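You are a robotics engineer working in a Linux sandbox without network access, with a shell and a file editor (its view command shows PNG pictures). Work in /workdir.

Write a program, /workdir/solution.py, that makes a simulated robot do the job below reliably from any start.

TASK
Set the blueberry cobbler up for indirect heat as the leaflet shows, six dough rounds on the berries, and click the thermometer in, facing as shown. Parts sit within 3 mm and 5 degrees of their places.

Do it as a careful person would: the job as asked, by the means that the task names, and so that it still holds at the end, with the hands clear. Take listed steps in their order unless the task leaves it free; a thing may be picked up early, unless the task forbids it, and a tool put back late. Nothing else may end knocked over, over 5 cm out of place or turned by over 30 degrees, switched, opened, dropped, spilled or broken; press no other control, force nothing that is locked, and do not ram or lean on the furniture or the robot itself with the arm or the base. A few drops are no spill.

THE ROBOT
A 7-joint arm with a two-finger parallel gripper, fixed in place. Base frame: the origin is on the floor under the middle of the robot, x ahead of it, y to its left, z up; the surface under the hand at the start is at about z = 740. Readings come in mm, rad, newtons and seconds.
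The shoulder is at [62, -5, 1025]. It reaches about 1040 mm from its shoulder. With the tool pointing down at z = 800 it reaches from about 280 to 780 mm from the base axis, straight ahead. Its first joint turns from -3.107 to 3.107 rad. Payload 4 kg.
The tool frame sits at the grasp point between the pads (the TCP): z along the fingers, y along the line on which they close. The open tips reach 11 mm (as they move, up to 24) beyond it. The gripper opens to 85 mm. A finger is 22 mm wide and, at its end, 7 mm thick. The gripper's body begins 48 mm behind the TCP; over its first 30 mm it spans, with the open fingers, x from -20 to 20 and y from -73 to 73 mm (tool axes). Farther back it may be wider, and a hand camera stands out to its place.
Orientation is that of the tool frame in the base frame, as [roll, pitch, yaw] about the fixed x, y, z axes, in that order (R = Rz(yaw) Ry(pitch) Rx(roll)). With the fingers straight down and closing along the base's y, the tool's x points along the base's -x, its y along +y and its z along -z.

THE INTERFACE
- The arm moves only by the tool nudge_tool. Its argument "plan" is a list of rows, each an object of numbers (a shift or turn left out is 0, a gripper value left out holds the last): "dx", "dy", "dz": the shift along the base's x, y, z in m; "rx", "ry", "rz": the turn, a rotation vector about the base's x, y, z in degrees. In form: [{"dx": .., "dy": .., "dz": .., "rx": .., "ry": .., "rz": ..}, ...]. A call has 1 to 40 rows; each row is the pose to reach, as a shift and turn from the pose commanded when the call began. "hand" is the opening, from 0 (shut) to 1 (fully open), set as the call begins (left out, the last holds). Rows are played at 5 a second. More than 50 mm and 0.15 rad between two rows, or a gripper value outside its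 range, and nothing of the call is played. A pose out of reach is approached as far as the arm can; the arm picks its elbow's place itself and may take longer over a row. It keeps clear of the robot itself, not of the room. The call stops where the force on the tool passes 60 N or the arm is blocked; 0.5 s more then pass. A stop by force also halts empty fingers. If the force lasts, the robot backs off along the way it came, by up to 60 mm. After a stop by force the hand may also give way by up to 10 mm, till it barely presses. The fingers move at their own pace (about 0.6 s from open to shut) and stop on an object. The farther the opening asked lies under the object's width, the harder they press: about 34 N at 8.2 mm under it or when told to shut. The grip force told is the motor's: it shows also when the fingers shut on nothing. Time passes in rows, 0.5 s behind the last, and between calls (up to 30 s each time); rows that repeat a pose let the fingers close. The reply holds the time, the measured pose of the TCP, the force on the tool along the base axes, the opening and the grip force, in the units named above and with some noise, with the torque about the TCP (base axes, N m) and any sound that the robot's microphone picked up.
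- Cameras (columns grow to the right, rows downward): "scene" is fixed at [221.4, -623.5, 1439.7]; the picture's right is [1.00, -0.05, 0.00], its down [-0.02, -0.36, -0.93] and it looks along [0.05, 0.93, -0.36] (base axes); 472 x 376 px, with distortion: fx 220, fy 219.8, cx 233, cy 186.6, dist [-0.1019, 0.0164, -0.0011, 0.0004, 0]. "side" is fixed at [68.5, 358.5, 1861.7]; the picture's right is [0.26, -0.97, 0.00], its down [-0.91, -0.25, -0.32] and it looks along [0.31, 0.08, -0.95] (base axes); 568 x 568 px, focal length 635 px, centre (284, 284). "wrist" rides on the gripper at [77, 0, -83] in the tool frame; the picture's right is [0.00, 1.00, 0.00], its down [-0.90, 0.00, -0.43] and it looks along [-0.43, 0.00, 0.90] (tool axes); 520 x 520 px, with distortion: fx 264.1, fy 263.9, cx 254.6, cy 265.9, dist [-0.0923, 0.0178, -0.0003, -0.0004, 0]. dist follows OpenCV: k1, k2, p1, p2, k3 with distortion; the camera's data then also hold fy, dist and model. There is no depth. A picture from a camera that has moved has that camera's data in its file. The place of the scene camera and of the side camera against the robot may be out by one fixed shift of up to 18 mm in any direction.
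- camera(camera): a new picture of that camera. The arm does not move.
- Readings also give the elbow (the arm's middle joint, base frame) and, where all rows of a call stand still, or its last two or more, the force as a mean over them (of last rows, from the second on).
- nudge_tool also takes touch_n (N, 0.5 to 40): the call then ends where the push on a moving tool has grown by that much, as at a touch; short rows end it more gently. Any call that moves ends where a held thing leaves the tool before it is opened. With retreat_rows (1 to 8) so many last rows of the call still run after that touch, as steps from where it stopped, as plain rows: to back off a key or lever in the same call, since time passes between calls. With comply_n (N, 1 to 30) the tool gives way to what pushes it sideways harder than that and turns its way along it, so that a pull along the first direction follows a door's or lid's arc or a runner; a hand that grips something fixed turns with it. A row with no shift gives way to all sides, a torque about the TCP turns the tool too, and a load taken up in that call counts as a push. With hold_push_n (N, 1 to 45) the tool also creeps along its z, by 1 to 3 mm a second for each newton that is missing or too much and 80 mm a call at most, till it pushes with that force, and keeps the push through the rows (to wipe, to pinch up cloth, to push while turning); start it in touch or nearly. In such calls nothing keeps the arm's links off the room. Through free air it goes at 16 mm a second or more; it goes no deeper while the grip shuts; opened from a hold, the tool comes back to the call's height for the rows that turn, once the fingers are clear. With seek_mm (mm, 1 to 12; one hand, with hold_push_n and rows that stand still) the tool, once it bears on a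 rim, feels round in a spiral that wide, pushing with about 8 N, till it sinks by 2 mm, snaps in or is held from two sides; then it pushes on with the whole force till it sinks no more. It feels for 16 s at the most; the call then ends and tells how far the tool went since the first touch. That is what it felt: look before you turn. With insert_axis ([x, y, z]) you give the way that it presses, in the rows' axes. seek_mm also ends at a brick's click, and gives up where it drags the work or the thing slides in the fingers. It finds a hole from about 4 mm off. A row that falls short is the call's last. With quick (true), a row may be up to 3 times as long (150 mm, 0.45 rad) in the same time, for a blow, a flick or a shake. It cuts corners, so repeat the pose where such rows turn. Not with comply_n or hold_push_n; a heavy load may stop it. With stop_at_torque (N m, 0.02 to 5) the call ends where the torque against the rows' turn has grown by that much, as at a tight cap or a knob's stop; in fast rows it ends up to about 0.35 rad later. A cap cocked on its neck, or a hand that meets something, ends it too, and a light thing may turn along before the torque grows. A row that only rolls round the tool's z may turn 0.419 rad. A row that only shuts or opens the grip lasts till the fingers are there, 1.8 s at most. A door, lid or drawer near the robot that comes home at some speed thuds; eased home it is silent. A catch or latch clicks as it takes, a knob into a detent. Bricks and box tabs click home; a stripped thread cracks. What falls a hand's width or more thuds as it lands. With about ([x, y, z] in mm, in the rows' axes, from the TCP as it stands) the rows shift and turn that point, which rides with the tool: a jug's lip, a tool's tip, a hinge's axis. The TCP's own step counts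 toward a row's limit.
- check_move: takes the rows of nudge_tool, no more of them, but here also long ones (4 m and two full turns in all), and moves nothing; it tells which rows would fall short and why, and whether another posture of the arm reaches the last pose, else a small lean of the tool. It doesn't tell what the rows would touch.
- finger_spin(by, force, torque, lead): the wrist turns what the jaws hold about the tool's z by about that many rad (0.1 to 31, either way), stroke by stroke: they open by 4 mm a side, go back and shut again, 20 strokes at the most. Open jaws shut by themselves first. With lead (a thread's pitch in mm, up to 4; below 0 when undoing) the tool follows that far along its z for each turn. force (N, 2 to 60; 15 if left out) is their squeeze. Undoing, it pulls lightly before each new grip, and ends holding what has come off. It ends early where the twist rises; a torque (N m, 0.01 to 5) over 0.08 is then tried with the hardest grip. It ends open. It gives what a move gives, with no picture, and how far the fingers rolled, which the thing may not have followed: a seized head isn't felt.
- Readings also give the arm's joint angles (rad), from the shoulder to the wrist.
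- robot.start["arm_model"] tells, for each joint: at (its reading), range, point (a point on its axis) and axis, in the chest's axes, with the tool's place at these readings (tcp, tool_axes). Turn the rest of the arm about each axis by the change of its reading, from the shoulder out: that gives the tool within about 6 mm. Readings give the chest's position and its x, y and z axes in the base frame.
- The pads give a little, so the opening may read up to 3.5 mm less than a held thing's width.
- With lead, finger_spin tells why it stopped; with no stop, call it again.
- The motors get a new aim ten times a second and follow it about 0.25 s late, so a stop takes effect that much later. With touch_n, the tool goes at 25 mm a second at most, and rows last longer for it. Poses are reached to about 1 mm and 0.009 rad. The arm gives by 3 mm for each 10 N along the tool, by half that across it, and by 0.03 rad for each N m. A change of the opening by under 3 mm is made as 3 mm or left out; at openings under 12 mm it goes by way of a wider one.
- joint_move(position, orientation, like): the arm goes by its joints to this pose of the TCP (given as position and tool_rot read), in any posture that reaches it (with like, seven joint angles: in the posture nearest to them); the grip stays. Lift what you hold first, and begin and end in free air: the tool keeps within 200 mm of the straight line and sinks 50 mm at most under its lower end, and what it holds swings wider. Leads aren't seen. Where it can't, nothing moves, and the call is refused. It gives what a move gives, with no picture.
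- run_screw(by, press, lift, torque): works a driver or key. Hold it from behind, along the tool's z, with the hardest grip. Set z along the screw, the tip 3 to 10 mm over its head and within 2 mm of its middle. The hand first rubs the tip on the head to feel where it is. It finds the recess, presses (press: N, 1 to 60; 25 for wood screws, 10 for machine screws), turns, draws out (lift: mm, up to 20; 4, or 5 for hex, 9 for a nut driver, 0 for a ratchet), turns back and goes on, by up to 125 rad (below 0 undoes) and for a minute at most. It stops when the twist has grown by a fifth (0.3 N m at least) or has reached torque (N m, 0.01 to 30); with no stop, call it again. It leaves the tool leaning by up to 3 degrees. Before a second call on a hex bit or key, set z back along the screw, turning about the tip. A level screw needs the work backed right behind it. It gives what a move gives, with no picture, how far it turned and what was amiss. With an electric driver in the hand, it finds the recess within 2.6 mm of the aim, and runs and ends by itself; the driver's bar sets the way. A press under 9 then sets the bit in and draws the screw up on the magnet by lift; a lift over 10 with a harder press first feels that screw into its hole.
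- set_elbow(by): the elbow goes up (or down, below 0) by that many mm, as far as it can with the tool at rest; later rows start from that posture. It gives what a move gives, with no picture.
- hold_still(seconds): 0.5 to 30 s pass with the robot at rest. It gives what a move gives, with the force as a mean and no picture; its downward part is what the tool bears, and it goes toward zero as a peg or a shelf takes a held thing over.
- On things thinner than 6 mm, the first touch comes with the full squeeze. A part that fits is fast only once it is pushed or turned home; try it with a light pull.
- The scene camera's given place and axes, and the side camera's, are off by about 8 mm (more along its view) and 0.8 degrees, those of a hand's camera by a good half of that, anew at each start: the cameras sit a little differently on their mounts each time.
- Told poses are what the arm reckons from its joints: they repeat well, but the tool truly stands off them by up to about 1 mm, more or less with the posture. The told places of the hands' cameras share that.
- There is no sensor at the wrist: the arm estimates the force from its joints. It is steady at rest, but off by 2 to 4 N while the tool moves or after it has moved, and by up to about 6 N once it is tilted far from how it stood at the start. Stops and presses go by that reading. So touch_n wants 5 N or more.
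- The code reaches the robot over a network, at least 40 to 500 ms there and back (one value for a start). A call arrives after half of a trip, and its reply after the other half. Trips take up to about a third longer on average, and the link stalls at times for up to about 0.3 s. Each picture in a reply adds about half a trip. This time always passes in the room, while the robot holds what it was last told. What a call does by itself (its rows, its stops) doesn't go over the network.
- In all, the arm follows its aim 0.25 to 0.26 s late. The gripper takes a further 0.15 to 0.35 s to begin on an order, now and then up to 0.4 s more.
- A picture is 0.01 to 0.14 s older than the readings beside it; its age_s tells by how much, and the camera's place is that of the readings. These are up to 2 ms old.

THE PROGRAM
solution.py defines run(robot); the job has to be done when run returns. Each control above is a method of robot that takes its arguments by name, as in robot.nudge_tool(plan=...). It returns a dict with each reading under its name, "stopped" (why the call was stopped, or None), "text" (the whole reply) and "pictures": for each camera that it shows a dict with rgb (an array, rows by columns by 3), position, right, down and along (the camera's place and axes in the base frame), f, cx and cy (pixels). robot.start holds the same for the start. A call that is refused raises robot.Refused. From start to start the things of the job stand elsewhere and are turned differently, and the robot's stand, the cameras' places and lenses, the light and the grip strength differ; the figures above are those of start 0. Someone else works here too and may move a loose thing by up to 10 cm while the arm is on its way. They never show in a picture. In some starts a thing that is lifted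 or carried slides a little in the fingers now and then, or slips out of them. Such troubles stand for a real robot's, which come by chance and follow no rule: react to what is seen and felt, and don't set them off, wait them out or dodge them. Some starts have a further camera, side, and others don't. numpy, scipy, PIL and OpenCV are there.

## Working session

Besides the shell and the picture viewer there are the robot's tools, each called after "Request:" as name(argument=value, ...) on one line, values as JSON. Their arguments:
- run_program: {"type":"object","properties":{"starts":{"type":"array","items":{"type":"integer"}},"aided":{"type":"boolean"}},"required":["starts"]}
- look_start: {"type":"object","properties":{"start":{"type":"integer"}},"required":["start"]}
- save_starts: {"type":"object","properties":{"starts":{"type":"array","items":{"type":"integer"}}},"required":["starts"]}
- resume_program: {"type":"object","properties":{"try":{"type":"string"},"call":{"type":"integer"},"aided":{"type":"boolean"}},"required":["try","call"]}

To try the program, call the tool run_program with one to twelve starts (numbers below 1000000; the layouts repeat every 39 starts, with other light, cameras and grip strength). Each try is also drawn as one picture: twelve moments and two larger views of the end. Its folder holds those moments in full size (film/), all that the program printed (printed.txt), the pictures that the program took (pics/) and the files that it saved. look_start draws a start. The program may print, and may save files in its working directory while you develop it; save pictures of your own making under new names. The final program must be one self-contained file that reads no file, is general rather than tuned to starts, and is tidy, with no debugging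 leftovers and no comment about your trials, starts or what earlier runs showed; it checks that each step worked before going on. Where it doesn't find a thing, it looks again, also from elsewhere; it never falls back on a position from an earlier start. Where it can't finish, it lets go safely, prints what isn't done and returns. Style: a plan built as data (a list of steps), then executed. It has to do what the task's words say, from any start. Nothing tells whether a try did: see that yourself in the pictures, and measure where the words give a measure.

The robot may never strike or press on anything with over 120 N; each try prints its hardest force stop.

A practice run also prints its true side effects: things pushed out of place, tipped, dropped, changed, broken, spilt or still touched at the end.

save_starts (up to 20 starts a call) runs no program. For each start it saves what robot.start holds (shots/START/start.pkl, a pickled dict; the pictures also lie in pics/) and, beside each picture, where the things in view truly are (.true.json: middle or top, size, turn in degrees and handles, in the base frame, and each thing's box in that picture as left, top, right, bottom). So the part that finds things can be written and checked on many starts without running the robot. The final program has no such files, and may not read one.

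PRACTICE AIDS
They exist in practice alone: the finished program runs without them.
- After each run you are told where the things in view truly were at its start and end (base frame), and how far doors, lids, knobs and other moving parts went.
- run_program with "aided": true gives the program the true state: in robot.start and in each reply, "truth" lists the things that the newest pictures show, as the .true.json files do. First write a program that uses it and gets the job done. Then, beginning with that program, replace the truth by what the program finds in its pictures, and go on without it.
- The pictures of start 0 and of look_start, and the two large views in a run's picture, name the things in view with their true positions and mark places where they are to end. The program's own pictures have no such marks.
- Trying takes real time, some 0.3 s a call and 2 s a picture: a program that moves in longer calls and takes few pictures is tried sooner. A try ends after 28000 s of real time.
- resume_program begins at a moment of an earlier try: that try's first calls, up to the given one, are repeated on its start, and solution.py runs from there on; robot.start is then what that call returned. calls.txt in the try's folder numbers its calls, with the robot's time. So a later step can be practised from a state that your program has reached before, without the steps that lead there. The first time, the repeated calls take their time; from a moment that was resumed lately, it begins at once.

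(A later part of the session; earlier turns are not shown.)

```bash
cd /workdir; wc -l src/*; cat src/p7_job.py
```

```text
  162 src/p1_geometry.py
  513 src/p2_vision.py
   48 src/p2z_calib.py
   86 src/p3_room.py
   84 src/p4_arm.py
  119 src/p5_parts.py
  258 src/p6_looking.py
  566 src/p7_job.py
   44 src/p8_plan.py
 1880 total


# ---------------------------------------------------------------------------------------------------- handling

class NoGrip(Trouble):
    pass


# In the tool's frame, `taken` is the held thing's pose as the fingers shut, `offset` its pose after lasting slips, and
# `sag` how it hangs from there till it is set down. `origin` is where it lay.
Hold = namedtuple("Hold", "thing grip taken offset sag origin")
STACK = vec(-14, 0, 0)
BEARERS = {TRIVET.name: SHIELD_PART, DISH.name: TRIVET_PART, ROUND.name: DISH_PART}
# What shows of the part beneath, the spot on it to look at, and the slant to look with.
SHOWS_BENEATH = {TRIVET.name: (SHIELD_RIM, (0, 0, 20), 0), DISH.name: (TRIVET_FRONT, (0, -72, 25), 20)}
STANDING_HEIGHT = 45.
ROOMY = 13.
FELT = .6  # The least grip force that tells a round from empty fingers.
# How far off its place a part may be left, at one go after another. The trivet may yet be dragged as the dish lands,
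# and both of them carry the places of other parts.
LIMITS = vec(2.1, 2.3, 2.5, 2.7)
STRICTER = {TRIVET.name: .5, DISH.name: .3}
DISH_RECOIL = 1.  # How far the dish springs back towards the hand as the fingers open.


def cheapest(candidates, cost):
    """The three cheapest candidates that are possible at all, each after its cost."""
    priced = sorted(((cost(candidate), candidate) for candidate in candidates), key=itemgetter(0))
    return [pair for pair in priced[:3] if pair[0] < np.inf]


def tipped(thing, poses, angles):
    """A small thing tipped about its y from these flat poses, with its lowest edge still on the table."""
    length, _, height = thing.part.solids[0].half
    return [shift(z=length * abs(sine(angle)) + height * (abs(sine(angle + 90)) - 1)) @ pose @ turn("y", angle)
            for pose in poses for angle in angles]


def ways(start, goal, hold):
    """Ways for the tool to bring a held thing over the goal: first those that keep it level, low ones first."""
    tool = inverse(hold.offset)
    spin = heading((goal @ tool)[:3, 1]) - heading((start @ tool)[:3, 1])
    righted = turn("z", -spin) @ goal
    righted[:3, 3] = place(start)
    if gap(start, righted)[1] < 30:
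        start = righted
    height = max(start[2, 3], goal[2, 3])
    inward = unit((SHOULDER - (place(start) + place(goal)) / 2) * (1, 1, 0))
    timings = (0, 1), (.4, 1), (0, .6), (.3, .7)
    for extra, bow, total, (begin, end) in product((0, 20, 45, 80), (0, 60, -50, 130), both_ways(spin), timings):
        way = []
        for share in np.linspace(0, 1, 25):
            turned = np.clip((share - begin) / (end - begin), 0, 1)
            pose = turn("z", total * turned) @ blend(start, righted, turned)
            pose[:3, 3] = place(start) + share * (place(goal) - place(start) + 4 * (1 - share) * bow * inward)
            pose[2, 3] = height + extra
            way.append(pose @ tool)
        yield way
    for extra in (20, 60, 110, 170, 230):
        ends = [joints_for(raised(pose @ tool, height + extra - pose[2, 3])) for pose in (start, goal)]
        way = [tool_at(joints) for joints in np.linspace(*ends, 25)]
        log("  by joints", extra, max(tilt(pose @ hold.offset) for pose in way))  #dev
        if hold.thing.small or max(tilt(pose @ hold.offset) for pose in way) < 15:
            yield way


class Job(Bench):
    def __init__(self, robot):
        super().__init__(robot)
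        self.hold = None
        self.standing = None
        self.dial_up = False

    def choose(self, thing, grips, goals, limit=np.inf):
        """The easiest and roomiest grip and goal between which the thing can be carried; a goal that is tipped up
        counts against itself. The thing's pose is turned to suit the grip."""
        solids, options = self.solids(thing), []
        starts = [thing.pose @ spin for spin in thing.spins()]
        for grip in grips:
            taking = cheapest(starts, lambda start: risk(start @ grip.tool, grip.enter, solids)
                              + gap(start @ grip.tool, self.arm.pose)[1] / 1500)
            leaving = taking and cheapest(goals, lambda goal: risk(goal @ grip.tool, grip.leave, solids)
                                          + tilt(goal) / 90)
            for (first, start), (last, goal) in product(taking, leaving):
                wrist = abs(joints_for(start @ grip.tool) - joints_for(goal @ grip.tool))[4:].sum()
                options.append((grip.cost + first + last + wrist / 30, grip, start, goal))
        for cost, grip, start, goal in sorted(options, key=itemgetter(0))[:25]:
            taken = inverse(grip.tool)
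            hold = Hold(thing, grip, taken, taken, np.eye(4), start)
            lifted, hovering = shift(z=40 + thing.droop) @ start, shift(z=20 + thing.droop) @ goal
            if cost < limit and self.way_to(hovering, hold, lifted @ grip.tool, 7.):
                thing.pose = start
                log("  grip", thing.name, "lean", round(tilt(grip.tool @ turn("x", 180))), (grip.cost, cost - grip.cost))  #dev
                return grip, goal
        raise NoGrip(f"there is no way to take the {thing.name}")

    def go_down(self, thing, tool):
        self.arm.follow([tool], 40, touch_n=8)
        if gap(self.arm.pose, tool)[0] > 3:
            self.arm.go(backed(self.arm.pose, 50))
            raise Trouble(f"the fingers met something on the way to the {thing.name}")

    def close_on(self, thing, grip):
        """From just above a thing, goes down round it and shuts the fingers."""
        tool = thing.pose @ grip.tool
        self.go_down(thing, tool)
        self.arm.set_opening(grip.shut)
        x, _, z = place(inverse(self.arm.pose) @ tool)
        taken = shift(x, 0, z) @ inverse(grip.tool)
        self.hold = Hold(thing, grip, taken, taken, np.eye(4), thing.pose)
        log("  shut", self.arm.opening, self.arm.reply["gripper_force"], self.arm.reply["wrist_force"], place(self.arm.pose) - place(tool))  #dev
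        self.feel_hold()

    def hover(self, thing, grip):
        if abs(self.arm.opening - grip.enter) > 2:
            self.arm.set_opening(grip.enter)
        self.travel(backed(thing.pose @ grip.tool, 50))

    def check_there(self, thing):
        """Makes sure that a thing hasn't been moved while the hand was on its way, and returns the shot."""
        shot = self.arm.shoot()
        near = fit(thing.part.shape, [shot], thing.pose, vec(10, 10, 3, 3, 3, 5))
        log("  #%d there" % DEV["n"], thing.name, round(self.arm.pose[2, 3] - thing.pose[2, 3]), near.support, gap(near.pose, thing.pose))  #dev
        least = .25 if thing.part is ROUND_PART else .53
        if near.support < least or gap(near.pose, thing.pose)[0] > (8 if thing.small else 4.5):
            self.arm.go(backed(self.arm.pose, 30))
            raise Trouble(f"the {thing.name} isn't where it was")
        return shot

    def take(self, thing, shots, grips, goals, limit=np.inf):
        """Lifts a thing, just seen in the shots, in a grip that suits one of the goals, and returns that goal."""
        dev_truth("top", thing)  #dev
        grip, goal = self.choose(thing, grips, goals, limit)
        self.hover(thing, grip)
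        shot = self.check_there(thing)
        before = thing.pose
        if thing.small:
            thing.pose = self.sight(thing, [shot, *shots], thing.pose).pose
        dev_truth("near", thing)  #dev
        if gap(before, thing.pose)[1] > 5 or risk(thing.pose @ grip.tool, grip.enter, self.solids(thing)) == np.inf:
            grip, goal = self.choose(thing, grips, goals, limit)
            self.hover(thing, grip)
        if not thing.steep():
            self.go_down(thing, backed(thing.pose @ grip.tool, 14 if thing.small else 22))
            self.check_there(thing)
        self.close_on(thing, grip)
        self.arm.follow([shift(z=40 + thing.droop) @ self.arm.pose], 60)
        self.see_hold()
        return goal

    def feel_hold(self):
        thing, grip, _, offset, sag, _ = self.hold
        thing.pose = self.arm.pose @ sag @ offset
        if not grip.reads[0] < self.arm.opening < grip.reads[1]:
            self.give_up_hold()

    def give_up_hold(self):
        thing = self.hold.thing
        thing.fallen = True
        log("  lost", self.arm.opening, self.arm.reply["gripper_force"])  #dev
        self.release()
        raise Trouble(f"the {thing.name} isn't in the fingers")

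    def see_round(self, pose):
        """Fits the held round from this pose on. Its grip is too light always to be felt."""
        shots = [self.arm.shoot()]
        support = fit(ROUND, shots, pose, vec(5, 1, 3, 5, 10, .001), 12.).support
        log("  #%d round" % DEV["n"], support, self.arm.opening, self.arm.reply["gripper_force"], true_of(self.hold.thing, pose))  #dev
        if support < .36 and self.arm.reply["gripper_force"] < FELT:
            self.give_up_hold()
        return fit(ROUND, shots, pose, vec(5, 1, .01, .01, .01, .001), 12.)

    def see_hold(self):
        """Checks that the thing is still held, and measures how it has sagged, slid and pitched in the fingers."""
        self.feel_hold()
        thing, taken, offset = self.hold.thing, self.hold.taken, self.hold.offset
        if thing.part is ROUND_PART:
            if self.arm.reply["gripper_force"] < FELT:
                self.see_round(thing.pose)
            return None
        shape, guesses, freedom, notice = thing.part.slipping
        shot, most = self.arm.shoot(), thing.part.sure - .25
        pinch = taken if thing.small else shift(z=fingertip(self.arm.opening) - 8)
        pivot, rest = self.arm.pose @ pinch, inverse(pinch) @ taken
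        for guess in [np.eye(4), inverse(pinch) @ offset @ inverse(rest), *guesses]:
            seen = fit(shape, [shot], pivot @ guess @ rest, freedom, 5. if thing.small else 8., pivot=pivot)
            slip = inverse(pivot) @ seen.pose @ inverse(rest)
            step = np.r_[place(slip), rotation_between(np.eye(4), slip)]
            moved = (abs(step) > notice).any()
            worth = seen.support - .12 * moved - .002 * abs(step).sum()
            if worth > most:
                most = worth
                lasting = step * (notice < NEVER if moved else vec(0 if thing.small else .5, 0, 0, 0, 0, 0))
                slid, hanging = (pinch @ twist(np.r_[lasting[:3], turns[3:]]) @ rest for turns in (lasting, step))
                self.hold = self.hold._replace(offset=slid, sag=hanging @ inverse(slid))
                thing.pose = seen.pose
                dev_seen = seen.support, moved, step[:3], step[3:]  #dev
        dev_hold(self, taken, locals().get("dev_seen"))  #dev
        return shot

    def way_to(self, goal, hold, tool, least=0.):
        """The first way from this pose of the tool that the arm can follow with room to spare, or else the roomiest.
        It climbs as late as it can."""
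        solids, body = self.solids(hold.thing), surface(hold.thing.part.solids, 20)
        body[body[:, 2] < 1, 2] -= hold.thing.droop
        points = np.vstack([apply(hold.offset, body), apply(hold.sag @ hold.offset, body),
                            hand_points(max(hold.grip.shut, hold.grip.reads[0]))])

        def room_along(way):
            slack = max(min(0, ease(way[0]), ease(way[-1])) - .03, -.25)
            if any(ease(pose) < slack for pose in way) or abs(np.diff(list(map(joints_for, way)), axis=0)).max() > 1:
                return -np.inf
            return clearances(swept(way, points), solids, 20.).min()

        best, most = None, least
        for way in ways(tool @ hold.offset, goal, hold):
            room = room_along(way)
            if room > most:
                best, most = way, room
            if room > ROOMY:
                break
        log("  way", most)  #dev
        if most > ROOMY:
            climb = (best[0] @ hold.offset)[2, 3] - (tool @ hold.offset)[2, 3]
            for done in range(24, 7, -2):
                way = [shift(z=-climb * np.clip((done - k) / 8, 0, 1)) @ pose for k, pose in enumerate(best)]
                if room_along(way) > ROOMY:
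                    return way
        return best

    def carry(self, goal):
        """Brings the held thing to a pose in free air, and looks at how it sits there."""
        for _ in range(3):
            way = self.way_to(goal, self.hold, self.arm.pose)
            if way is None:
                break
            dev_drop(self, way)  #dev
            if all(gap(self.arm.pose, leg[-1])[0] < .5 or self.arm.follow(leg)
                   for leg in (way[:1], way[1:], [goal @ inverse(self.hold.offset)])):
                return self.see_hold()
            if "left" not in (self.arm.reply["stopped"] or ""):
                break
            self.see_hold()
        raise Trouble(f"the {self.hold.thing.name} couldn't be carried")

    def line_up(self, tool):
        """Brings the tool exactly to a pose close by."""
        for _ in range(2):
            if max(gap(self.arm.pose, tool)) > .4:
                self.arm.follow([tool], 60)

    def first_touch(self, goal):
        """The tool's pose at which the lowest edge of the held thing, as it hangs, is at its place in the goal."""
        thing, _, _, offset, sag, _ = self.hold
        tool = goal @ inverse(offset)
        hanging = tool @ sag @ offset
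        lowest = -np.sign(hanging[2, :3]) * (abs(hanging[2, :3]) > .02) * (*thing.part.solids[0].half[:2], 0)
        return shift(*apply(goal, lowest) - apply(hanging, lowest)) @ tool

    def lower(self, goal):
        """Sets the held thing down on its lowest edge and lets it settle about that. A round that proves to have slid
        is moved over."""
        thing = self.hold.thing
        for _ in range(3):
            touch, rest = self.first_touch(goal), goal @ inverse(self.hold.offset)
            self.line_up(shift(z=8) @ touch)
            self.arm.follow([touch, rest, shift(z=-1 if thing.small else -3) @ rest], 40, touch_n=10)
            self.feel_hold()
            log("  lowered", place(touch) - place(rest), place(self.arm.pose) - place(rest), self.arm.reply["wrist_force"][2], self.arm.opening, self.arm.reply["gripper_force"])  #dev
            if thing.part is not ROUND_PART or tilt(goal) > 1:
                break
            seen = self.see_round(goal)
            slide = (place(seen.pose) - place(goal)) @ np.cross(self.arm.pose[:3, 1], UP)
            log("  #%d down" % DEV["n"], seen.support, slide)  #dev
            if seen.support < .35 or abs(slide) < 2:
                break
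            self.hold = self.hold._replace(offset=inverse(self.arm.pose) @ seen.pose)
            self.arm.follow([shift(z=6) @ self.arm.pose], 40)

    def release(self):
        (thing, grip, _, offset, *_), self.hold = self.hold, None
        thing.pose = self.arm.pose @ offset
        self.arm.set_opening(max(grip.leave, self.arm.opening + 3))
< truncated lines 295-310 >
...             - clearances(spot, solids[1:], 80.).min())
        angles, grip = ((range(-90, 91, 30), STANDING_GRIPS[0]) if thing.part is THERMOMETER_PART
                        else (range(0, 360, 30), STEEP_GRIPS[1]))
        poses = [shift(*spot) @ turn("z", bearing(spot) + angle) for spot in spots[:24] for angle in angles]
        body = surface(thing.part.solids, 12)
        poses = [pose for pose in poses if clearances(apply(pose, body), solids[1:]).min() > 10]
        return sorted(poses, key=lambda pose: risk(pose @ grip.tool, grip.enter, solids))

    def lay_aside(self, thing, shots):
        """Lays a thing that lies awkwardly flat on the table. A small one may be let go tipped up, to drop flat.
        A round that is upside down is stood on its edge, to be laid down the other way next."""
        grips, goals = thing.part.grips, [thing.home @ spin for spin in thing.spins()]
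        if thing.part is THERMOMETER_PART:
            goals = tipped(thing, self.free_places(thing)[:14], (0, -12, -24))
        elif thing.part is ROUND_PART:
            grips = STEEP_GRIPS + EDGE_GRIPS
            goals = tipped(thing, self.free_places(thing)[:40], (0, 18, 36, 90, 100, 180))
        thing.fallen = True
        self.put(self.take(thing, shots, grips, goals))

    def let_go(self):
        """After trouble: puts back what is still held, or else sets it down where it is."""
        with suppress(*MISHAPS):
            if self.hold is not None:
                self.feel_hold()
                self.put(self.hold.origin)
        with suppress(Trouble):
            if self.hold is not None:
                self.arm.follow([shift(z=self.table + 5 - self.hold.thing.pose[2, 3]) @ self.arm.pose], 40, touch_n=8)
                self.release()

    # ------------------------------------------------------------------------------------------------ the stack

    def places_of(self, thing):
        """Where a thing belongs: going by the grate, and going by the part that bears it."""
        by_grate = self.grate.pose @ shift(*STACK + (*thing.spot, thing.part.levels[-1]))
        if thing.name not in BEARERS:
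            return by_grate, by_grate
        bearer, = self.all_of(BEARERS[thing.name])
        by_bearer = level(bearer.turned_like(by_grate)) @ shift(*thing.spot)
        by_bearer[2, 3] = by_grate[2, 3]
        return by_grate, blend(by_grate, by_bearer, .75 if bearer.part is TRIVET_PART else 1)

    def inspect(self):
        """Measures the grate and what is on top of it from straight above, and returns the things that are seen."""
        stacked = [thing for thing in self.things
                   if thing.spot is not None and gap(thing.pose, self.places_of(thing)[0])[0] < 30]
        covers = [(thing.pose, (92, 64, 50)) for thing in stacked if thing.part is DISH_PART]
        centre = apply(self.grate.pose, STACK + GRATE_TOP * UP)
        shot = self.view(centre, 300, wrap(yaw(self.front()) + 90 - bearing(centre)))
        frame = GRATE._replace(edges=GRATE.edges[:1]) if stacked else GRATE
        grate = fit(frame, [shot], self.grate.pose, FLAT, 5., covers)
        log("  grate", grate.support, gap(grate.pose, self.grate.pose))  #dev
        if grate.support < GRATE_PART.sure:
            grate = fit_grate(frame, [shot], place(self.grate.pose), 120, FLAT)
            if grate.support < GRATE_PART.sure + .2:
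                raise Trouble("the grate doesn't show clearly")
        before, self.grate.pose = self.grate.pose, level(Thing(GRATE_PART, grate.pose).turned_like(self.grate.pose))
        if gap(before, self.grate.pose)[0] > 2.5:
            for thing in stacked:
                thing.pose = self.grate.pose @ inverse(before) @ thing.pose
        seen, highest = [], max((thing.part.levels[-1] for thing in stacked), default=0)
        for thing in stacked:
            if thing.part.levels[-1] < highest and thing.part is not DISH_PART:
                continue
            guess = shift(z=self.table + thing.part.levels[-1] - thing.pose[2, 3]) @ level(thing.pose)
            sighting = fit(ROUND, [shot], guess, FLAT * NO_SPIN) if thing.small else self.sight(thing, [shot], guess)
            if sighting.support > thing.part.sure - .1:
                thing.pose = sighting.pose
                seen.append(thing)
            dev_inspect(self, thing, sighting)  #dev
        return seen

    def bearer_has_stayed(self, thing):
        """Measures the part beneath a large thing by what shows of it. It may have been dragged."""
        if thing.name not in SHOWS_BENEATH:
            return True
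        bearer, = self.all_of(BEARERS[thing.name])
        shape, spot, slant = SHOWS_BENEATH[thing.name]
        pose = bearer.turned_like(self.front())
        target = apply(pose, spot)
        shot = self.view(target, 260, wrap(yaw(pose) + 90 - bearing(target)), slant)
        guesses = [pose @ shift(x, y) for x in range(-12, 13, 4) for y in (-4, 0, 4)]
        seen = best_fit(shape, [shot], guesses, FLAT, 3.)
        if seen.support > .7:
            bearer.pose = seen.pose
        log("  #%d beneath" % DEV["n"], bearer.name, seen.support, place(inverse(pose) @ seen.pose)[:2], "miss", self.miss(bearer), true_of(bearer, seen.pose), "before", true_of(bearer, pose))  #dev
        return self.miss(bearer) < 2.8

    def miss(self, thing):
        """How far a thing is off its places at worst. The dish may be 1 mm more off where the outer rounds lie."""
        misses = []
        for goal in self.places_of(thing):
            pose = thing.turned_like(goal)
            if abs(pose[2, 3] - goal[2, 3]) > 4 or gap(pose, goal)[1] > 4 and not thing.small:
                return np.inf
            misses.append(np.hypot(*(place(pose) - place(goal))[:2]))
            if thing.part is DISH_PART:
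                misses += [np.hypot(*(apply(pose, spot) - apply(goal, spot))[:2]) - 1
                           for spot in product((-56, 56), (-28, 28), [0])]
        return max(misses)

    def stack(self, part, spot=(0, 0)):
        """Puts a part in its place on the grate, and corrects it till it is seen to sit well."""
        thing = next((thing for thing in self.all_of(part) if thing.spot == spot), None)
        if thing is None:
            thing = max((thing for thing in self.all_of(part) if thing.spot is None), key=self.elbow_room)
            thing.spot = spot
        trim = np.zeros(3)
        for limit in LIMITS - STRICTER.get(thing.name, 0):
            shots = self.lying_flat(thing)
            goal = blend(*self.places_of(thing), .5)
            recoil = shift(y=DISH_RECOIL if part is DISH_PART else 0)
            goals = [shift(*trim) @ goal @ spin @ recoil for spin in thing.spins()]
            self.put(self.take(thing, shots, part.grips, goals))
            dev_drag(self, thing)  #dev
            if thing not in self.inspect():
                continue
            if not self.bearer_has_stayed(thing):
                self.take_off(thing, self.locate(thing))
                continue
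            miss = self.miss(thing)
            if limit < miss < 4:
                trim[:2] += (place(blend(*self.places_of(thing), .5)) - place(thing.pose))[:2] / 2
            if miss < limit and thing.fallen and part is ROUND_PART:
                self.locate(thing)
            if miss < limit and not thing.steep():
                return
        raise Trouble(f"the {thing.name} doesn't come to sit in its place")

    def take_off(self, thing, shots):
        """Lays a thing aside. A large one may have moved its bearer, which is then put right."""
        self.lay_aside(thing, shots)
        for bearer in [] if thing.small else self.all_of(BEARERS.get(thing.name)):
            if bearer not in self.inspect() or self.miss(bearer) > LIMITS[0]:
                self.stack(bearer.part)

    def lying_flat(self, thing):
        """Finds a thing, lays it flat if it leans too far, and returns the shots."""
        for _ in range(5):
            shots = self.locate(thing)
            if not thing.steep():
                return shots
            self.take_off(thing, shots)
        raise Trouble(f"the {thing.name} doesn't come to lie flat")

    def elbow_room(self, thing):
        others = [solid for other in self.things if other is not thing and other.part is not BOARD_PART
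                  for solid in other.solids()]
        return clearances(thing.top(), others, 100.).min()

    # ------------------------------------------------------------------------------------------------ the thermometer

    def clear_parts(self):
        """Takes the thermometer away where it leans on a part that is to be lifted."""
        thing, = self.all_of(THERMOMETER_PART)
        parts = [solid for other in self.things if other.part.grips and not other.small for solid in other.solids()]
        if tilt(thing.pose) > 15 and clearances(surface(thing.solids(), 8), parts).min() < 8:
            self.lay_aside(thing, self.locate(thing))

    def in_socket(self, angle):
        """The thermometer standing loosely in the socket, its top side facing this way from the grate's x."""
        return self.grate.pose @ shift(*SOCKET_PLACE + STANDING_HEIGHT * UP) @ turn("z", angle) @ UPRIGHT

    def turn_to_front(self, standing):
        """The easiest way to turn the standing thermometer's dial to the front: how easy, the grip and the turn."""
        spin = yaw(self.grate.pose) + (-90 if self.dial_up else 90) - heading(standing[:3, 2])
        options = []
        for grip, total in product(FACE_GRIPS, both_ways(spin)):
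            poses = [about(place(standing), turn("z", angle)) @ standing for angle in np.linspace(0, total, 19)]
            slack = min(.3, ease(backed(standing @ grip.tool, 50)), *(ease(pose @ grip.tool) for pose in poses))
            options.append((slack - grip.cost / 2 - abs(total) / 2000, grip, poses))
        return max(options, key=itemgetter(0))

    def standing_goals(self):
        return [pose for pose in map(self.in_socket, range(0, 360, 10)) if self.turn_to_front(pose)[0] > -.15]

    def stand_thermometer(self, thing):
        """Takes the lying thermometer by its rim and stands its peg in the socket, and returns how it stands."""
        goals, shots = self.standing_goals(), self.locate(thing)
        try:
            goal = self.take(thing, shots, STANDING_GRIPS, goals, 3.5)
        except NoGrip:
            self.lay_aside(thing, shots)
            goal = self.take(thing, self.locate(thing), STANDING_GRIPS, goals)
        shot = self.carry(shift(z=24) @ goal)
        self.dial_up = shows_print(shot, thing.pose)
        if self.turn_to_front(goal)[0] < -.15:
            raise Trouble("the thermometer's other side is up")
        expected = self.grate.pose @ shift(*SOCKET_PLACE)
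        socket = fit(SOCKET, [shot], expected, vec(2, 2, .01, .01, .01, .01))
        log("  socket", socket.support, place(socket.pose) - place(expected), self.dial_up)  #dev
        if socket.support > .5:
            goal = shift(*(place(socket.pose) - place(expected)) / 2) @ goal
        for aside in (0, 0, 3, -3, 6, -6):
            aim = goal @ shift(z=aside) @ inverse(self.hold.offset)
            self.line_up(shift(z=15) @ aim)
            self.arm.follow([aim], 12, touch_n=7)
            log("  touch", place(self.arm.pose) - place(aim), self.arm.reply["wrist_force"])  #dev
            if self.arm.pose[2, 3] < aim[2, 3] + 7.5:
                spiral = [turn("z", angle) @ shift(.5 + angle / 720, 0, 5 - angle / 90) for angle in range(0, 721, 60)]
                self.arm.follow([shift(*place(step)) @ aim for step in spiral] + [shift(z=-3) @ aim], 10)
                log("  worked in", place(self.arm.pose) - place(aim), self.arm.reply["wrist_force"])  #dev
            self.see_hold()
            tip = apply(thing.pose, (55, 0, 0)) - apply(goal, (STANDING_HEIGHT, 0, 0))
            log("  tip", tip, tilt(thing.pose @ inverse(UPRIGHT)))  #dev
            if np.hypot(*tip[:2]) < 6 and tip[2] < -7 and tilt(thing.pose @ inverse(UPRIGHT)) < 12:
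                self.release()
                return goal
            self.arm.go(shift(z=20) @ self.arm.pose, speed=60)
            self.see_hold()
        raise Trouble("the thermometer doesn't go into the socket")

    def press(self, depth, force):
        """Pushes straight down step by step till it clicks, by `depth` and with `force` at most. Each step makes up
        for how the arm gives way sideways. Where it goes hard, the thermometer is rocked in the socket."""
        start, mouth = self.arm.pose, apply(self.grate.pose, SOCKET_PLACE - 4 * UP)
        for count in range(30):
            clicked, sunk = self.arm.clicked, start[2, 3] - self.arm.pose[2, 3]
            lower = shift(z=-sunk - (1.5 if clicked else 2)) @ start
            hard = self.arm.reply["wrist_force"][2] > 22 and not clicked and count % 2
            rocking = [about(mouth, turn(turn("z", angle)[:3, 0], 2.5)) @ lower for angle in range(0, 361, 45) if hard]
            self.arm.nudge([lower, *rocking, lower])
            log("  press", self.arm.pose[2, 3] - self.table, (place(self.arm.pose) - place(start))[:2], self.arm.reply["wrist_force"], bool(hard))  #dev
            if clicked or self.arm.reply["stopped"] or self.arm.reply["wrist_force"][2] > force or sunk > depth:
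                return

    def poke(self, grip):
        """Presses on the standing thermometer with the shut fingers."""
        self.arm.set_opening(0)
        on_top = shift(z=16) @ self.standing @ grip.tool
        self.travel(shift(z=25) @ on_top)
        if not self.arm.follow([shift(z=-10) @ on_top], 20, touch_n=8):
            self.press(14, 52)
        self.arm.go(shift(z=60) @ self.arm.pose)

    def click_in(self):
        """Stands the thermometer in the socket, turns its dial to the front and presses it home."""
        thing, = self.all_of(THERMOMETER_PART)
        if self.standing is None:
            self.standing = self.stand_thermometer(thing)
            self.arm.clicked = False
        thing.pose = self.standing
        _, grip, poses = self.turn_to_front(self.standing)
        self.hover(thing, grip)
        try:
            self.close_on(thing, grip)
        except Trouble:
            thing.pose = shift(*place(self.standing))
            self.locate(thing)
            self.standing = None
            raise
        self.arm.go(*[pose @ grip.tool for pose in poses])
        self.standing = poses[-1]
        self.press(11, 36)
        self.release()
        thing.pose = self.standing
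        if not self.arm.clicked:
            self.poke(grip)
        if not self.arm.clicked:
            raise Trouble("the thermometer doesn't click in")

    def look_over(self):
        """Checks the filled dish, and puts right a dough round that has been pushed aside."""
        seen = self.inspect()
        for thing in self.all_of(ROUND_PART):
            if thing not in seen or self.miss(thing) > LIMITS[2]:
                self.stack(ROUND_PART, thing.spot)
```

```bash
cd /workdir; sed -n '/^== the thermometer/,$p' runs/049_start100/log.txt | cut -c1-220 | head -150; cat dev/ed.py
```

```text
== the thermometer clicked in, facing the front t 3177.50
    seek thermometer (0.98 0.98 0.98 0.98 0.98 0.98)
  #597 top thermometer [236.6 555.5 754.5] tilt 0.6 err [ 0.5  0.8 -0.3] yaw 0.7 truetilt 90
  #597 top thermometer [236.6 555.5 754.5] tilt 0.6 err [ 0.5  0.8 -0.3] yaw 0.7 truetilt 90
  way 13.06
  grip thermometer lean 0 (0.00 0.41)
  #598 there thermometer 67 0.87 (0.75 0.53)
  #598 near thermometer [236.4 555.2 754.6] tilt 3.6 err [0.1 0.7 0.6] yaw 0.1 truetilt 90
  #599 there thermometer 32 0.83 (0.38 3.51)
  shut 46.10 34.70 (0.50 -1.10 0.60) [-0.2  0.2 -0.1]
  #600 hold (0.77 False [ 0.2 -0.   0.2] [0.  2.9 0.5]) 46.10 35.20 err [0.8 0.8 0.5] yaw 0.5 truetilt 90
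  way 13.66
  #601 hold (0.72 False [ 0.7 -0.4 -0.2] [0.  2.7 0.3]) 46.10 34.70 err [ 1.2 -1.8 -0.5] yaw -0.1 truetilt 86
  lowered [-0.1 -0.   1.1] [ 0.7 -0.5  1.6] 3.00 46.10 35.20
    seek thermometer (0.89 0.89 0.89 0.88 0.88 0.86)
  #603 top thermometer [623.4  95.3 747.1] tilt 2.1 err [ 1.2 -1.  -0.4] yaw 0.3 truetilt 91
  way 17.86
  grip thermometer lean 42 (0.20 1.55)
  #604 there thermometer 68 0.98 (1.55 0.79)
  #604 near thermometer [623.5  95.7 748.1] tilt 1.0 err [ 1.2 -0.6  0.3] yaw 0.1 truetilt 91
  #605 there thermometer 32 0.97 (2.13 1.66)
  shut 46.10 35.30 (0.50 0.30 -0.20) [-0.1  0.2 -0.2]
  #606 hold (0.77 False [ 0.2 -0.3  0.1] [ 0.1 -0.9  0.7]) 46.10 35.30 err [ 0.4 -0.6  0.4] yaw 0.7 truetilt 91
  way 13.90
  #607 hold (0.84 False [ 0.4 -0.1 -2.1] [ 0.1 -0.2  0.1]) 46.10 35.20 err [ 1.4 -2.6 -0.8] yaw -11.2 truetilt 1
  socket 0.33 [ 1.3 -0.4  0. ] False
    nudge 3266.60 stopped in row 7: the force on the tool changed by ()  (7.94 0.39) (-0.10 0.60 -0.20) 46.10 35.00
  touch [-0.  -0.5  7.9] (-0.10 0.60 -0.20)
  #608 hold (0.88 False [ 0.2 -0.1 -1.8] [0.1 0.1 0.1]) 46.10 35.00 err [ 1.7 -2.6 -0.5] yaw 83.9 truetilt 0
  tip [ 1.6 -1.3 -2.3] 0.41
  #609 hold (0.82 False [ 0.4 -0.1 -1.9] [0.1 0.4 0.1]) 46.10 35.40 err [ 1.5 -1.6 -0.2] yaw -48.5 truetilt 0
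    nudge 3275.10 stopped in row 7: the force on the tool changed by ()  (7.65 0.38) (0.20 0.40 -1.10) 46.10 34.90
  touch [-0.4 -0.5  7.6] (0.20 0.40 -1.10)
  #610 hold (0.86 False [ 0.6 -0.3 -2. ] [ 0.1 -0.1  0.1]) 46.10 34.90 err [ 1.6 -1.6 -0.1] yaw -80.0 truetilt 0
  tip [ 1.6 -1.3 -3. ] 0.42
  #611 hold (0.81 False [ 0.3  0.1 -1.9] [0.  0.7 0.2]) 46.10 34.70 err [ 1.9 -2.1 -0.4] yaw -28.2 truetilt 0
    nudge 3283.60 stopped in row 7: the force on the tool changed by ()  (8.83 0.31) (-1.20 -0.50 0.40) 46.10 35.00
  touch [-0.3 -0.2  8.8] (-1.20 -0.50 0.40)
  #612 hold (0.84 False [ 0.7 -0.3 -1.7] [0.1 1.  0. ]) 46.10 35.00 err [ 1.8 -2.3 -1. ] yaw -17.2 truetilt 0
  tip [-0.5 -0.2 -1.8] 1.16
  #613 hold (0.74 False [ 0.1 -0.2 -1.7] [0.1 0.6 0.2]) 46.10 35.00 err [ 2.1 -1.4 -0.2] yaw -34.9 truetilt 0
    nudge 3292.30 stopped in row 8: the force on the tool changed by ()  (8.66 0.24) (-1.10 2.30 0.40) 46.10 34.40
  touch [-0.4  0.7  8.6] (-1.10 2.30 0.40)
  #614 hold (0.84 False [ 0.5 -0.3 -1.5] [ 0.1 -1.1 -0.1]) 46.10 34.40 err [ 1.7 -1.9 -0.1] yaw 4.1 truetilt 1
  tip [ 2.8 -0.2 -1.9] 1.23
  #615 hold (0.81 False [ 0.3 -0.3 -1.6] [0.1 0.  0.1]) 46.10 34.90 err [ 2.2 -2.4  0.1] yaw -80.4 truetilt 1
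    nudge 3301.30 stopped in row 8: the force on the tool changed by ()  (8.74 0.24) (-0.40 1.80 -1.70) 46.10 34.90
  touch [-0.5  0.2  8.7] (-0.40 1.80 -1.70)
  #616 hold (0.92 False [ 0.3 -0.3 -2. ] [ 0.1 -0.2  0. ]) 46.10 34.90 err [ 1.7 -1.9 -0.8] yaw -20.4 truetilt 1
  tip [-4.4  1.8 -1.6] 0.30
  #617 hold (0.78 False [ 0.4 -0.3 -1.6] [ 0.1 -0.9 -0. ]) 46.10 34.30 err [ 1.5 -1.7  0. ] yaw -13.6 truetilt 1
    nudge 3310.20 stopped in row 8: the force on the tool changed by ()  (8.53 0.48) (-0.80 0.70 -0.40) 46.10 35.10
  touch [-0.1 -0.1  8.5] (-0.80 0.70 -0.40)
  #618 hold (0.79 False [ 0.4 -0.3 -1.7] [0.1 0.3 0.1]) 46.10 35.10 err [ 1.5 -1.8 -0.9] yaw -1.7 truetilt 1
  tip [ 8.1 -2.4 -1.7] 0.82
  #619 hold (0.80 False [ 0.6 -0.1 -1.7] [0.1 0.2 0.2]) 46.10 34.90 err [ 1.6 -1.7 -0.1] yaw 2.1 truetilt 1
!! Trouble with the thermometer clicked in, facing the front: the thermometer doesn't go into the socket.
  way 18.61
  #620 hold (0.70 False [ 0.1 -0.6  0.2] [ 0.2 -1.2  0.4]) 46.10 34.20 err [0.4 0.2 0.5] yaw 0.3 truetilt 92
  lowered [0.2 0.  0.5] [0.2 0.1 0.1] -0.50 46.10 34.90
    seek thermometer (0.91 0.91 0.91 0.91 0.90 0.90)
  #622 top thermometer [624.5  94.9 748.1] tilt 1.0 err [ 1.5 -0.3  0.3] yaw 1.1 truetilt 91
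  way 20.00
  grip thermometer lean 50 (0 1.62)
  #623 there thermometer 66 0.94 (1.88 1.60)
  #623 near thermometer [624.5  95.  748.1] tilt 1.0 err [ 0.9 -0.3  0.3] yaw -1.2 truetilt 91
  #624 there thermometer 30 0.96 (2.16 3.38)
  shut 46.10 35.00 (-0.60 0.20 -1.00) [-0.1  0.   0.4]
  #625 hold (0.76 False [-0.6 -0.4 -0.9] [0.2 0.1 2.5]) 46.10 35.10 err [-0.5  0.5  0. ] yaw 0.8 truetilt 91
  way 13.87
  #626 hold (0.81 False [ 0.1 -0.2 -2.1] [0.1 0.1 1.9]) 46.10 34.90 err [ 2.  -1.7 -0.5] yaw -82.0 truetilt 1
  socket 0.20 [-0.6  1.3 -0. ] False
    nudge 3392.30 stopped in row 10: the force on the tool changed b ()  (3.09 0.33) (0.40 1.10 0.80) 46.10 34.90
  touch [ 0.  -1.4  2.7] (0.40 1.10 0.80)
  worked in [ 0.7 -0.8 -0.6] (-1.00 -4.90 4.50)
  #627 hold (0.68 True [ 0.5 -0.1 -1.3] [ 0.1 -0.7  3.1]) 46.10 35.30 err [ 0.8 -1.6 -1.2] yaw 81.8 truetilt 3
  tip [  1.   -4.6 -10.9] 3.86
  shut 14.00 35.20 (1.20 -0.80 0.60) [-0.2  0.6  0.2]
  press 110.92 [0.1 0.2] (4.50 -1.50 4.70) False
  press 110.02 [0.1 0. ] (3.40 -1.60 8.90) False
  press 109.42 [0.1 0. ] (3.20 -2.00 11.50) False
  press 108.72 [-0.2  0.2] (1.60 -2.40 14.00) False
  press 108.32 [-0.2  0.3] (1.30 -3.00 16.50) False
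    nudge 3428.40 None (heard: snap)  (1.56 0.66) (2.70 -1.90 12.90) 14.00 34.50
  press 105.02 [-0.8  0.3] (2.70 -1.90 12.90) False
  press 104.82 [0.5 0.4] (1.70 -1.30 16.30) False
== the last look over the cobbler t 3433.00
  grate 0.91 (0.17 0.02)
== None t 3436.10
!! Done.
def sub(p, old, new, end=None):
    s=open(p).read()
    if end is not None:
        i=s.index(old); j=s.index(end,i) if end else len(s); s=s[:i]+new+s[j:]
    else:
        assert old in s, old; s=s.replace(old,new)
    open(p,'w').write(s)
P1,P2,PC,P3,P4,P5,P6,P7,P8=sorted(__import__('glob').glob('/workdir/src/p*.py'))
HK='/workdir/dev/hooks.py'
```

```bash
cd /workdir; sed -n 288,312p src/p7_job.py; cat src/p5_parts.py src/p8_plan.py
```

```text
        self.carry(shift(z=20 + self.hold.thing.droop) @ self.first_touch(goal) @ self.hold.offset)
        self.lower(goal)
        self.release()

    def free_places(self, thing):
        """Poses for a small thing on free parts of the table, those first where it can best be taken again."""
        solids = self.solids(thing)
        centre = vec(*place(self.grate.pose)[:2], self.table + thing.part.levels[0])
        spots = [centre + (x, y, 0) for x in range(-560, 561, 35) for y in range(-560, 561, 35)]
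        spots = [spot for spot in spots if cv2.pointPolygonTest(self.area, tuple(spot[:2]), True) > 35]
        spots.sort(key=lambda spot: abs(np.linalg.norm(spot - SHOULDER) - 650) / 20
                   - clearances(spot, solids[1:], 80.).min())
        angles, grip = ((range(-90, 91, 30), STANDING_GRIPS[0]) if thing.part is THERMOMETER_PART
                        else (range(0, 360, 30), STEEP_GRIPS[1]))
        poses = [shift(*spot) @ turn("z", bearing(spot) + angle) for spot in spots[:24] for angle in angles]
        body = surface(thing.part.solids, 12)
        poses = [pose for pose in poses if clearances(apply(pose, body), solids[1:]).min() > 10]
        return sorted(poses, key=lambda pose: risk(pose @ grip.tool, grip.enter, solids))

    def lay_aside(self, thing, shots):
        """Lays a thing that lies awkwardly flat on the table. A small one may be let go tipped up, to drop flat.
        A round that is upside down is stood on its edge, to be laid down the other way next."""
        grips, goals = thing.part.grips, [thing.home @ spin for spin in thing.spins()]
        if thing.part is THERMOMETER_PART:
            goals = tipped(thing, self.free_places(thing)[:14], (0, -12, -24))


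# ---------------------------------------------------------------------------------------------------- parts and grips

# `tool` is the tool's pose in the part's frame. The fingers come in at the opening `enter`, are told to go to `shut`,
# then read within `reads`, and let go at `leave`.
Grip = namedtuple("Grip", "tool enter shut reads leave cost")
LEANS = (0, 12, -12, 24, 35, 45)
UPRIGHT = turn("y", 90)


def pads(orientation, spot, width, ahead=0.):
    """The tool with its fingertips, `width` apart, at `spot`, and then moved `ahead` along their ends."""
    return shift(*spot) @ orientation @ shift(x=ahead, z=-fingertip(width))


def sine(angle):
    return np.sin(np.radians(angle))


SHIELD_GRIPS = [
    Grip(pads(hand(along + back, lean), (*wall, 5 + abs(sine(lean)) * (11 - 12 * abs(sine(lean)))), 3, 12 * sine(lean)),
         25, 0, (1.5, 7), 25, cost + abs(lean) / 150)
    for wall, along, cost in (((0, -78.5), 0, 0), ((113.5, 0), 90, .3)) for back in (0, 180) for lean in LEANS]
TRIVET_GRIPS = [Grip(pads(hand(90, lean), (x, 0, 22), 48), 55, 30, (44, 51), 55, abs(lean) / 100 + abs(x) / 30)
                for x in (0, 22, -22, 44, -44, 66, -66) for lean in LEANS]
DISH_GRIPS = [
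    Grip(pads(turn("x", 13) @ hand(towards, lean), (0, -60.3, 32.6 + 11 * abs(sine(lean))), 4),
         25, 0, (2, 12), 25, abs(lean) / 40)
    for towards in (0, 180) for lean in (0, 10, -10, 20)]
ROUND_GRIPS = [Grip(pads(hand(0, lean), (0, 0, 2), 42, 8 * sine(lean)),
                    enter, 41.5, (33, 46), 46.5, cost + abs(lean) / 100)
               for enter, cost in ((58, 0), (50, .3)) for lean in LEANS]
STEEP_GRIPS = [Grip(pads(hand(0, lean), (0, 0, 0), 42) @ shift(z=past),
                    enter, 41.5, (33, 46), 50, cost + shallow + min(lean, 75) / 100)
               for enter, cost in ((58, 0), (50, .3)) for past, shallow in ((6, 0), (0, .5))
               for lean in range(25, 195, 13)]
EDGE_GRIPS = [Grip(pads(turn("y", -90) @ hand(towards), (past, 0, 0), 19), enter, 18, (12, 23), 30, cost + shallow)
              for enter, cost in ((36, 1.5), (29, 1.8)) for past, shallow in ((4, 0), (-6, .4))
              for towards in (90, -90)]
RIM_GRIPS = [Grip(pads(hand(towards, lean), (0, 0, max(-3.5, 11 * abs(sine(lean)) - 10)), 46, 7 * sine(lean)),
                  enter, 30, (42, 49), 58, cost + abs(lean) / 100 + abs(sine(towards)) / 4)
             for enter, cost in ((60, 0), (53, .3)) for towards in (0, 25, -25, 180, 155, -155, 45, -45, 135, -135)
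             for lean in (*LEANS, 55, 65)]
COLLAR_GRIPS = [Grip(pads(hand(towards, lean), (37, 0, -3.5), 16, min(lean / 4, 6)),
                     enter, 0, (12, 18), 28, cost + lean / 100)
                for enter, cost in ((28, 1), (21, 1.4)) for towards in (0, 180) for lean in (0, 12, 24, 35)]
STANDING_GRIPS = [Grip(pads(hand(0, lean), (7, 0, 2.5), 46), opening, 30, (42, 49), opening, cost + narrow)
                  for lean, cost in ((50, 0), (42, .2), (56, .2)) for opening, narrow in ((60, 0), (53, .2))]
FACE_GRIPS = [Grip(inverse(UPRIGHT) @ pads(hand(towards, lean), (0, 0, 7), 14), 34, 0, (11, 18), 34, abs(lean) / 60)
              for towards in (90, -90) for lean in (0, 12, -12, 24, 35)]

# How a held part may slip: from one of the `guesses` on, with a `freedom` as in `fit`. A slip is made up for once a
# shift or turn passes its `notice`; those without one vanish as the part is set down.
Slipping = namedtuple("Slipping", "shape guesses freedom notice")
NEVER = np.inf
WALL_SLIPS = [shift(x=-6), shift(x=6), shift(z=6), *[turn("y", angle) for angle in range(-40, 41, 4) if angle]]
SAGS = [turn("x", angle) for angle in (-18, -12, -6, 6, 12, 18)]
DIAL_SLIPS = [*[shift(**{axis: by}) for axis in "xz" for by in (-5, 5)],
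              *[turn("y", pitch) @ turn("z", spin) for pitch in range(-30, 31, 10) for spin in range(-21, 22, 7)]]
SHIELD_SLIPPING = Slipping(SHIELD, WALL_SLIPS, vec(3, .5, 3, 5, 5, .5), vec(2.7, NEVER, 4.5, NEVER, 3, NEVER))
TRIVET_SLIPPING = SHIELD_SLIPPING._replace(shape=HELD_TRIVET)
DISH_SLIPPING = SHIELD_SLIPPING._replace(shape=DISH, guesses=WALL_SLIPS + SAGS)
DIAL_SLIPPING = Slipping(HELD_THERMOMETER, DIAL_SLIPS, vec(2, .5, 2, 1, 3, 3), vec(2.7, NEVER, 2.7, NEVER, 3.5, 2.5))

# `afar` is the shape to search for and `sure` the support that counts as seen. `levels` are the heights over the
# table at which the part may lie flat; the last is the one in the stack.
Part = namedtuple("Part", "shape afar sure levels solids grips slipping", defaults=((), None))

GRATE_PART = Part(GRATE, GRATE, .5, (0,), [
    slab(146, 96, 0, GRATE_TOP), slab(10.5, 10.5, 0, SOCKET_TOP, 10.5, at=SOCKET_PLACE[:2]),
    *[slab(14, 14, 0, 26, at=(x - 14, y)) for x in (-110, 110) for y in (-75, 75)]])
SHIELD_PART = Part(SHIELD, SHIELD, .7, (0, 17.4), [slab(115, 80, 0, 3, 10), slab(115, 80, 0, 20, 10, 3)],
                   SHIELD_GRIPS, SHIELD_SLIPPING)
TRIVET_PART = Part(TRIVET, TRIVET, .7, (0, 21.2), [slab(109.5, 74.5, 0, 30)], TRIVET_GRIPS, TRIVET_SLIPPING)
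DISH_PART = Part(DISH, DISH, .48, (0, 51.2), [
    slab(88, 59, 0, 34, 20), slab(94, 65.5, 0, 50.5, 24, 5.7), *[slab(15, 28, 42, 50, at=(x, 0)) for x in (-112, 112)]],
    DISH_GRIPS, DISH_SLIPPING)
ROUND_PART = Part(ROUND, ROUND_FROM_AFAR, .5, (10, 18, 27.4, 38, 115.2, 95.2), [slab(22, 22, -10, 10, 22)], ROUND_GRIPS)
THERMOMETER_PART = Part(THERMOMETER, DIAL, .62, (7.7, 15.7, 25.1), [
    slab(23, 23, -7.5, 7.5, 23), slab(16, 4, -4, 4, at=(39, 0)), slab(3, 8, -7.5, 7.5, at=(37, 0))],
    RIM_GRIPS + COLLAR_GRIPS, DIAL_SLIPPING)
BOARD_PART = Part(BOARD, BOARD, .45, (0,), [slab(115, 65, 0, 8)])
BLOCK_PART = Part(BLOCK, BLOCK, .85, (0,), [slab(30, 30, 0, 22)])
LEAFLET_PART = Part(LEAFLET, LEAFLET_FOOT, .7, (2,), [
    Solid(turn("x", 63) @ shift(0, 149, -20), vec(214, 152, 22), 0, 0), slab(214, 60, 0, 140, at=(0, 135))])


class Thing:
    """A part on the table. `home` is where it was found, `spot` its place on the grate once its turn has come.
    `droop` is how far its edge may sink unseen while it is carried."""

    def __init__(self, part, pose=None):
        self.part, self.pose, self.home, self.spot = part, pose, None, None
        self.fallen = False
        self.name = part.shape.name
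        self.small = min(part.shape.size[:2]) < 30
        self.droop = 0 if self.small else 20

    def solids(self):
        return posed(self.pose, self.part.solids)

    def top(self):
        return apply(self.pose, (0, 0, self.part.shape.size[2]))

    def footprint(self):
        return self.pose, self.part.afar.size

    def steep(self):
        """Whether the thing leans so far that it has to be laid flat before it can be put in its place."""
        return tilt(self.pose) > (STEEP if self.small else 6)

    def spins(self):
        """The turns that leave the thing looking the same."""
        return [turn("z", angle) for angle in np.arange(0, 360, self.part.shape.symmetry or 7.5)]

    def turned_like(self, other):
        """Of the poses that leave the thing looking the same, the one nearest to the other pose."""
        return min((self.pose @ spin for spin in self.spins()), key=lambda pose: gap(pose, other)[1])


# ---------------------------------------------------------------------------------------------------- the plan

Step = namedtuple("Step", "aim action arguments", defaults=((),))
PLAN = [
    Step("finding the grate and the parts", Job.survey),
    Step("freeing the parts to be lifted", Job.clear_parts),
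    Step("the heat shield on the grate", Job.stack, (SHIELD_PART,)),
    Step("the trivet in the shield", Job.stack, (TRIVET_PART,)),
    Step("the dish on the trivet", Job.stack, (DISH_PART,)),
    *[Step(f"the {row} {column} dough round", Job.stack, (ROUND_PART, (x, y)))
      for row, y in (("front", -28), ("back", 28)) for column, x in (("middle", 0), ("left", -56), ("right", 56))],
    Step("a look over the six rounds", Job.look_over),
    Step("the thermometer clicked in, facing the front", Job.click_in),
    Step("the last look over the cobbler", Job.look_over),
]
ATTEMPTS = 8


def carry_out(job, step):
    """Tries a step till it works, and tells whether it did."""
    for _ in range(ATTEMPTS):
        try:
            step.action(job, *step.arguments)
            return True
        except MISHAPS as trouble:
            print(f"Trouble with {step.aim}: {trouble}.")
            if not isinstance(trouble, Trouble): log("!! BUG", __import__("traceback").format_exc())  #dev
            job.let_go()
    return False


def run(robot):
    job = Job(robot)
    plan = dev_start(job, PLAN)  #dev
    for number, step in enumerate(PLAN):
        if step not in plan: continue  #dev
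        dev_step(job, step)  #dev
        if not carry_out(job, step):
            print("Not done: " + "; ".join(step.aim for step in PLAN[number:]) + ".")
            return
    dev_step(job, None)  #dev
    print("Done.")
```

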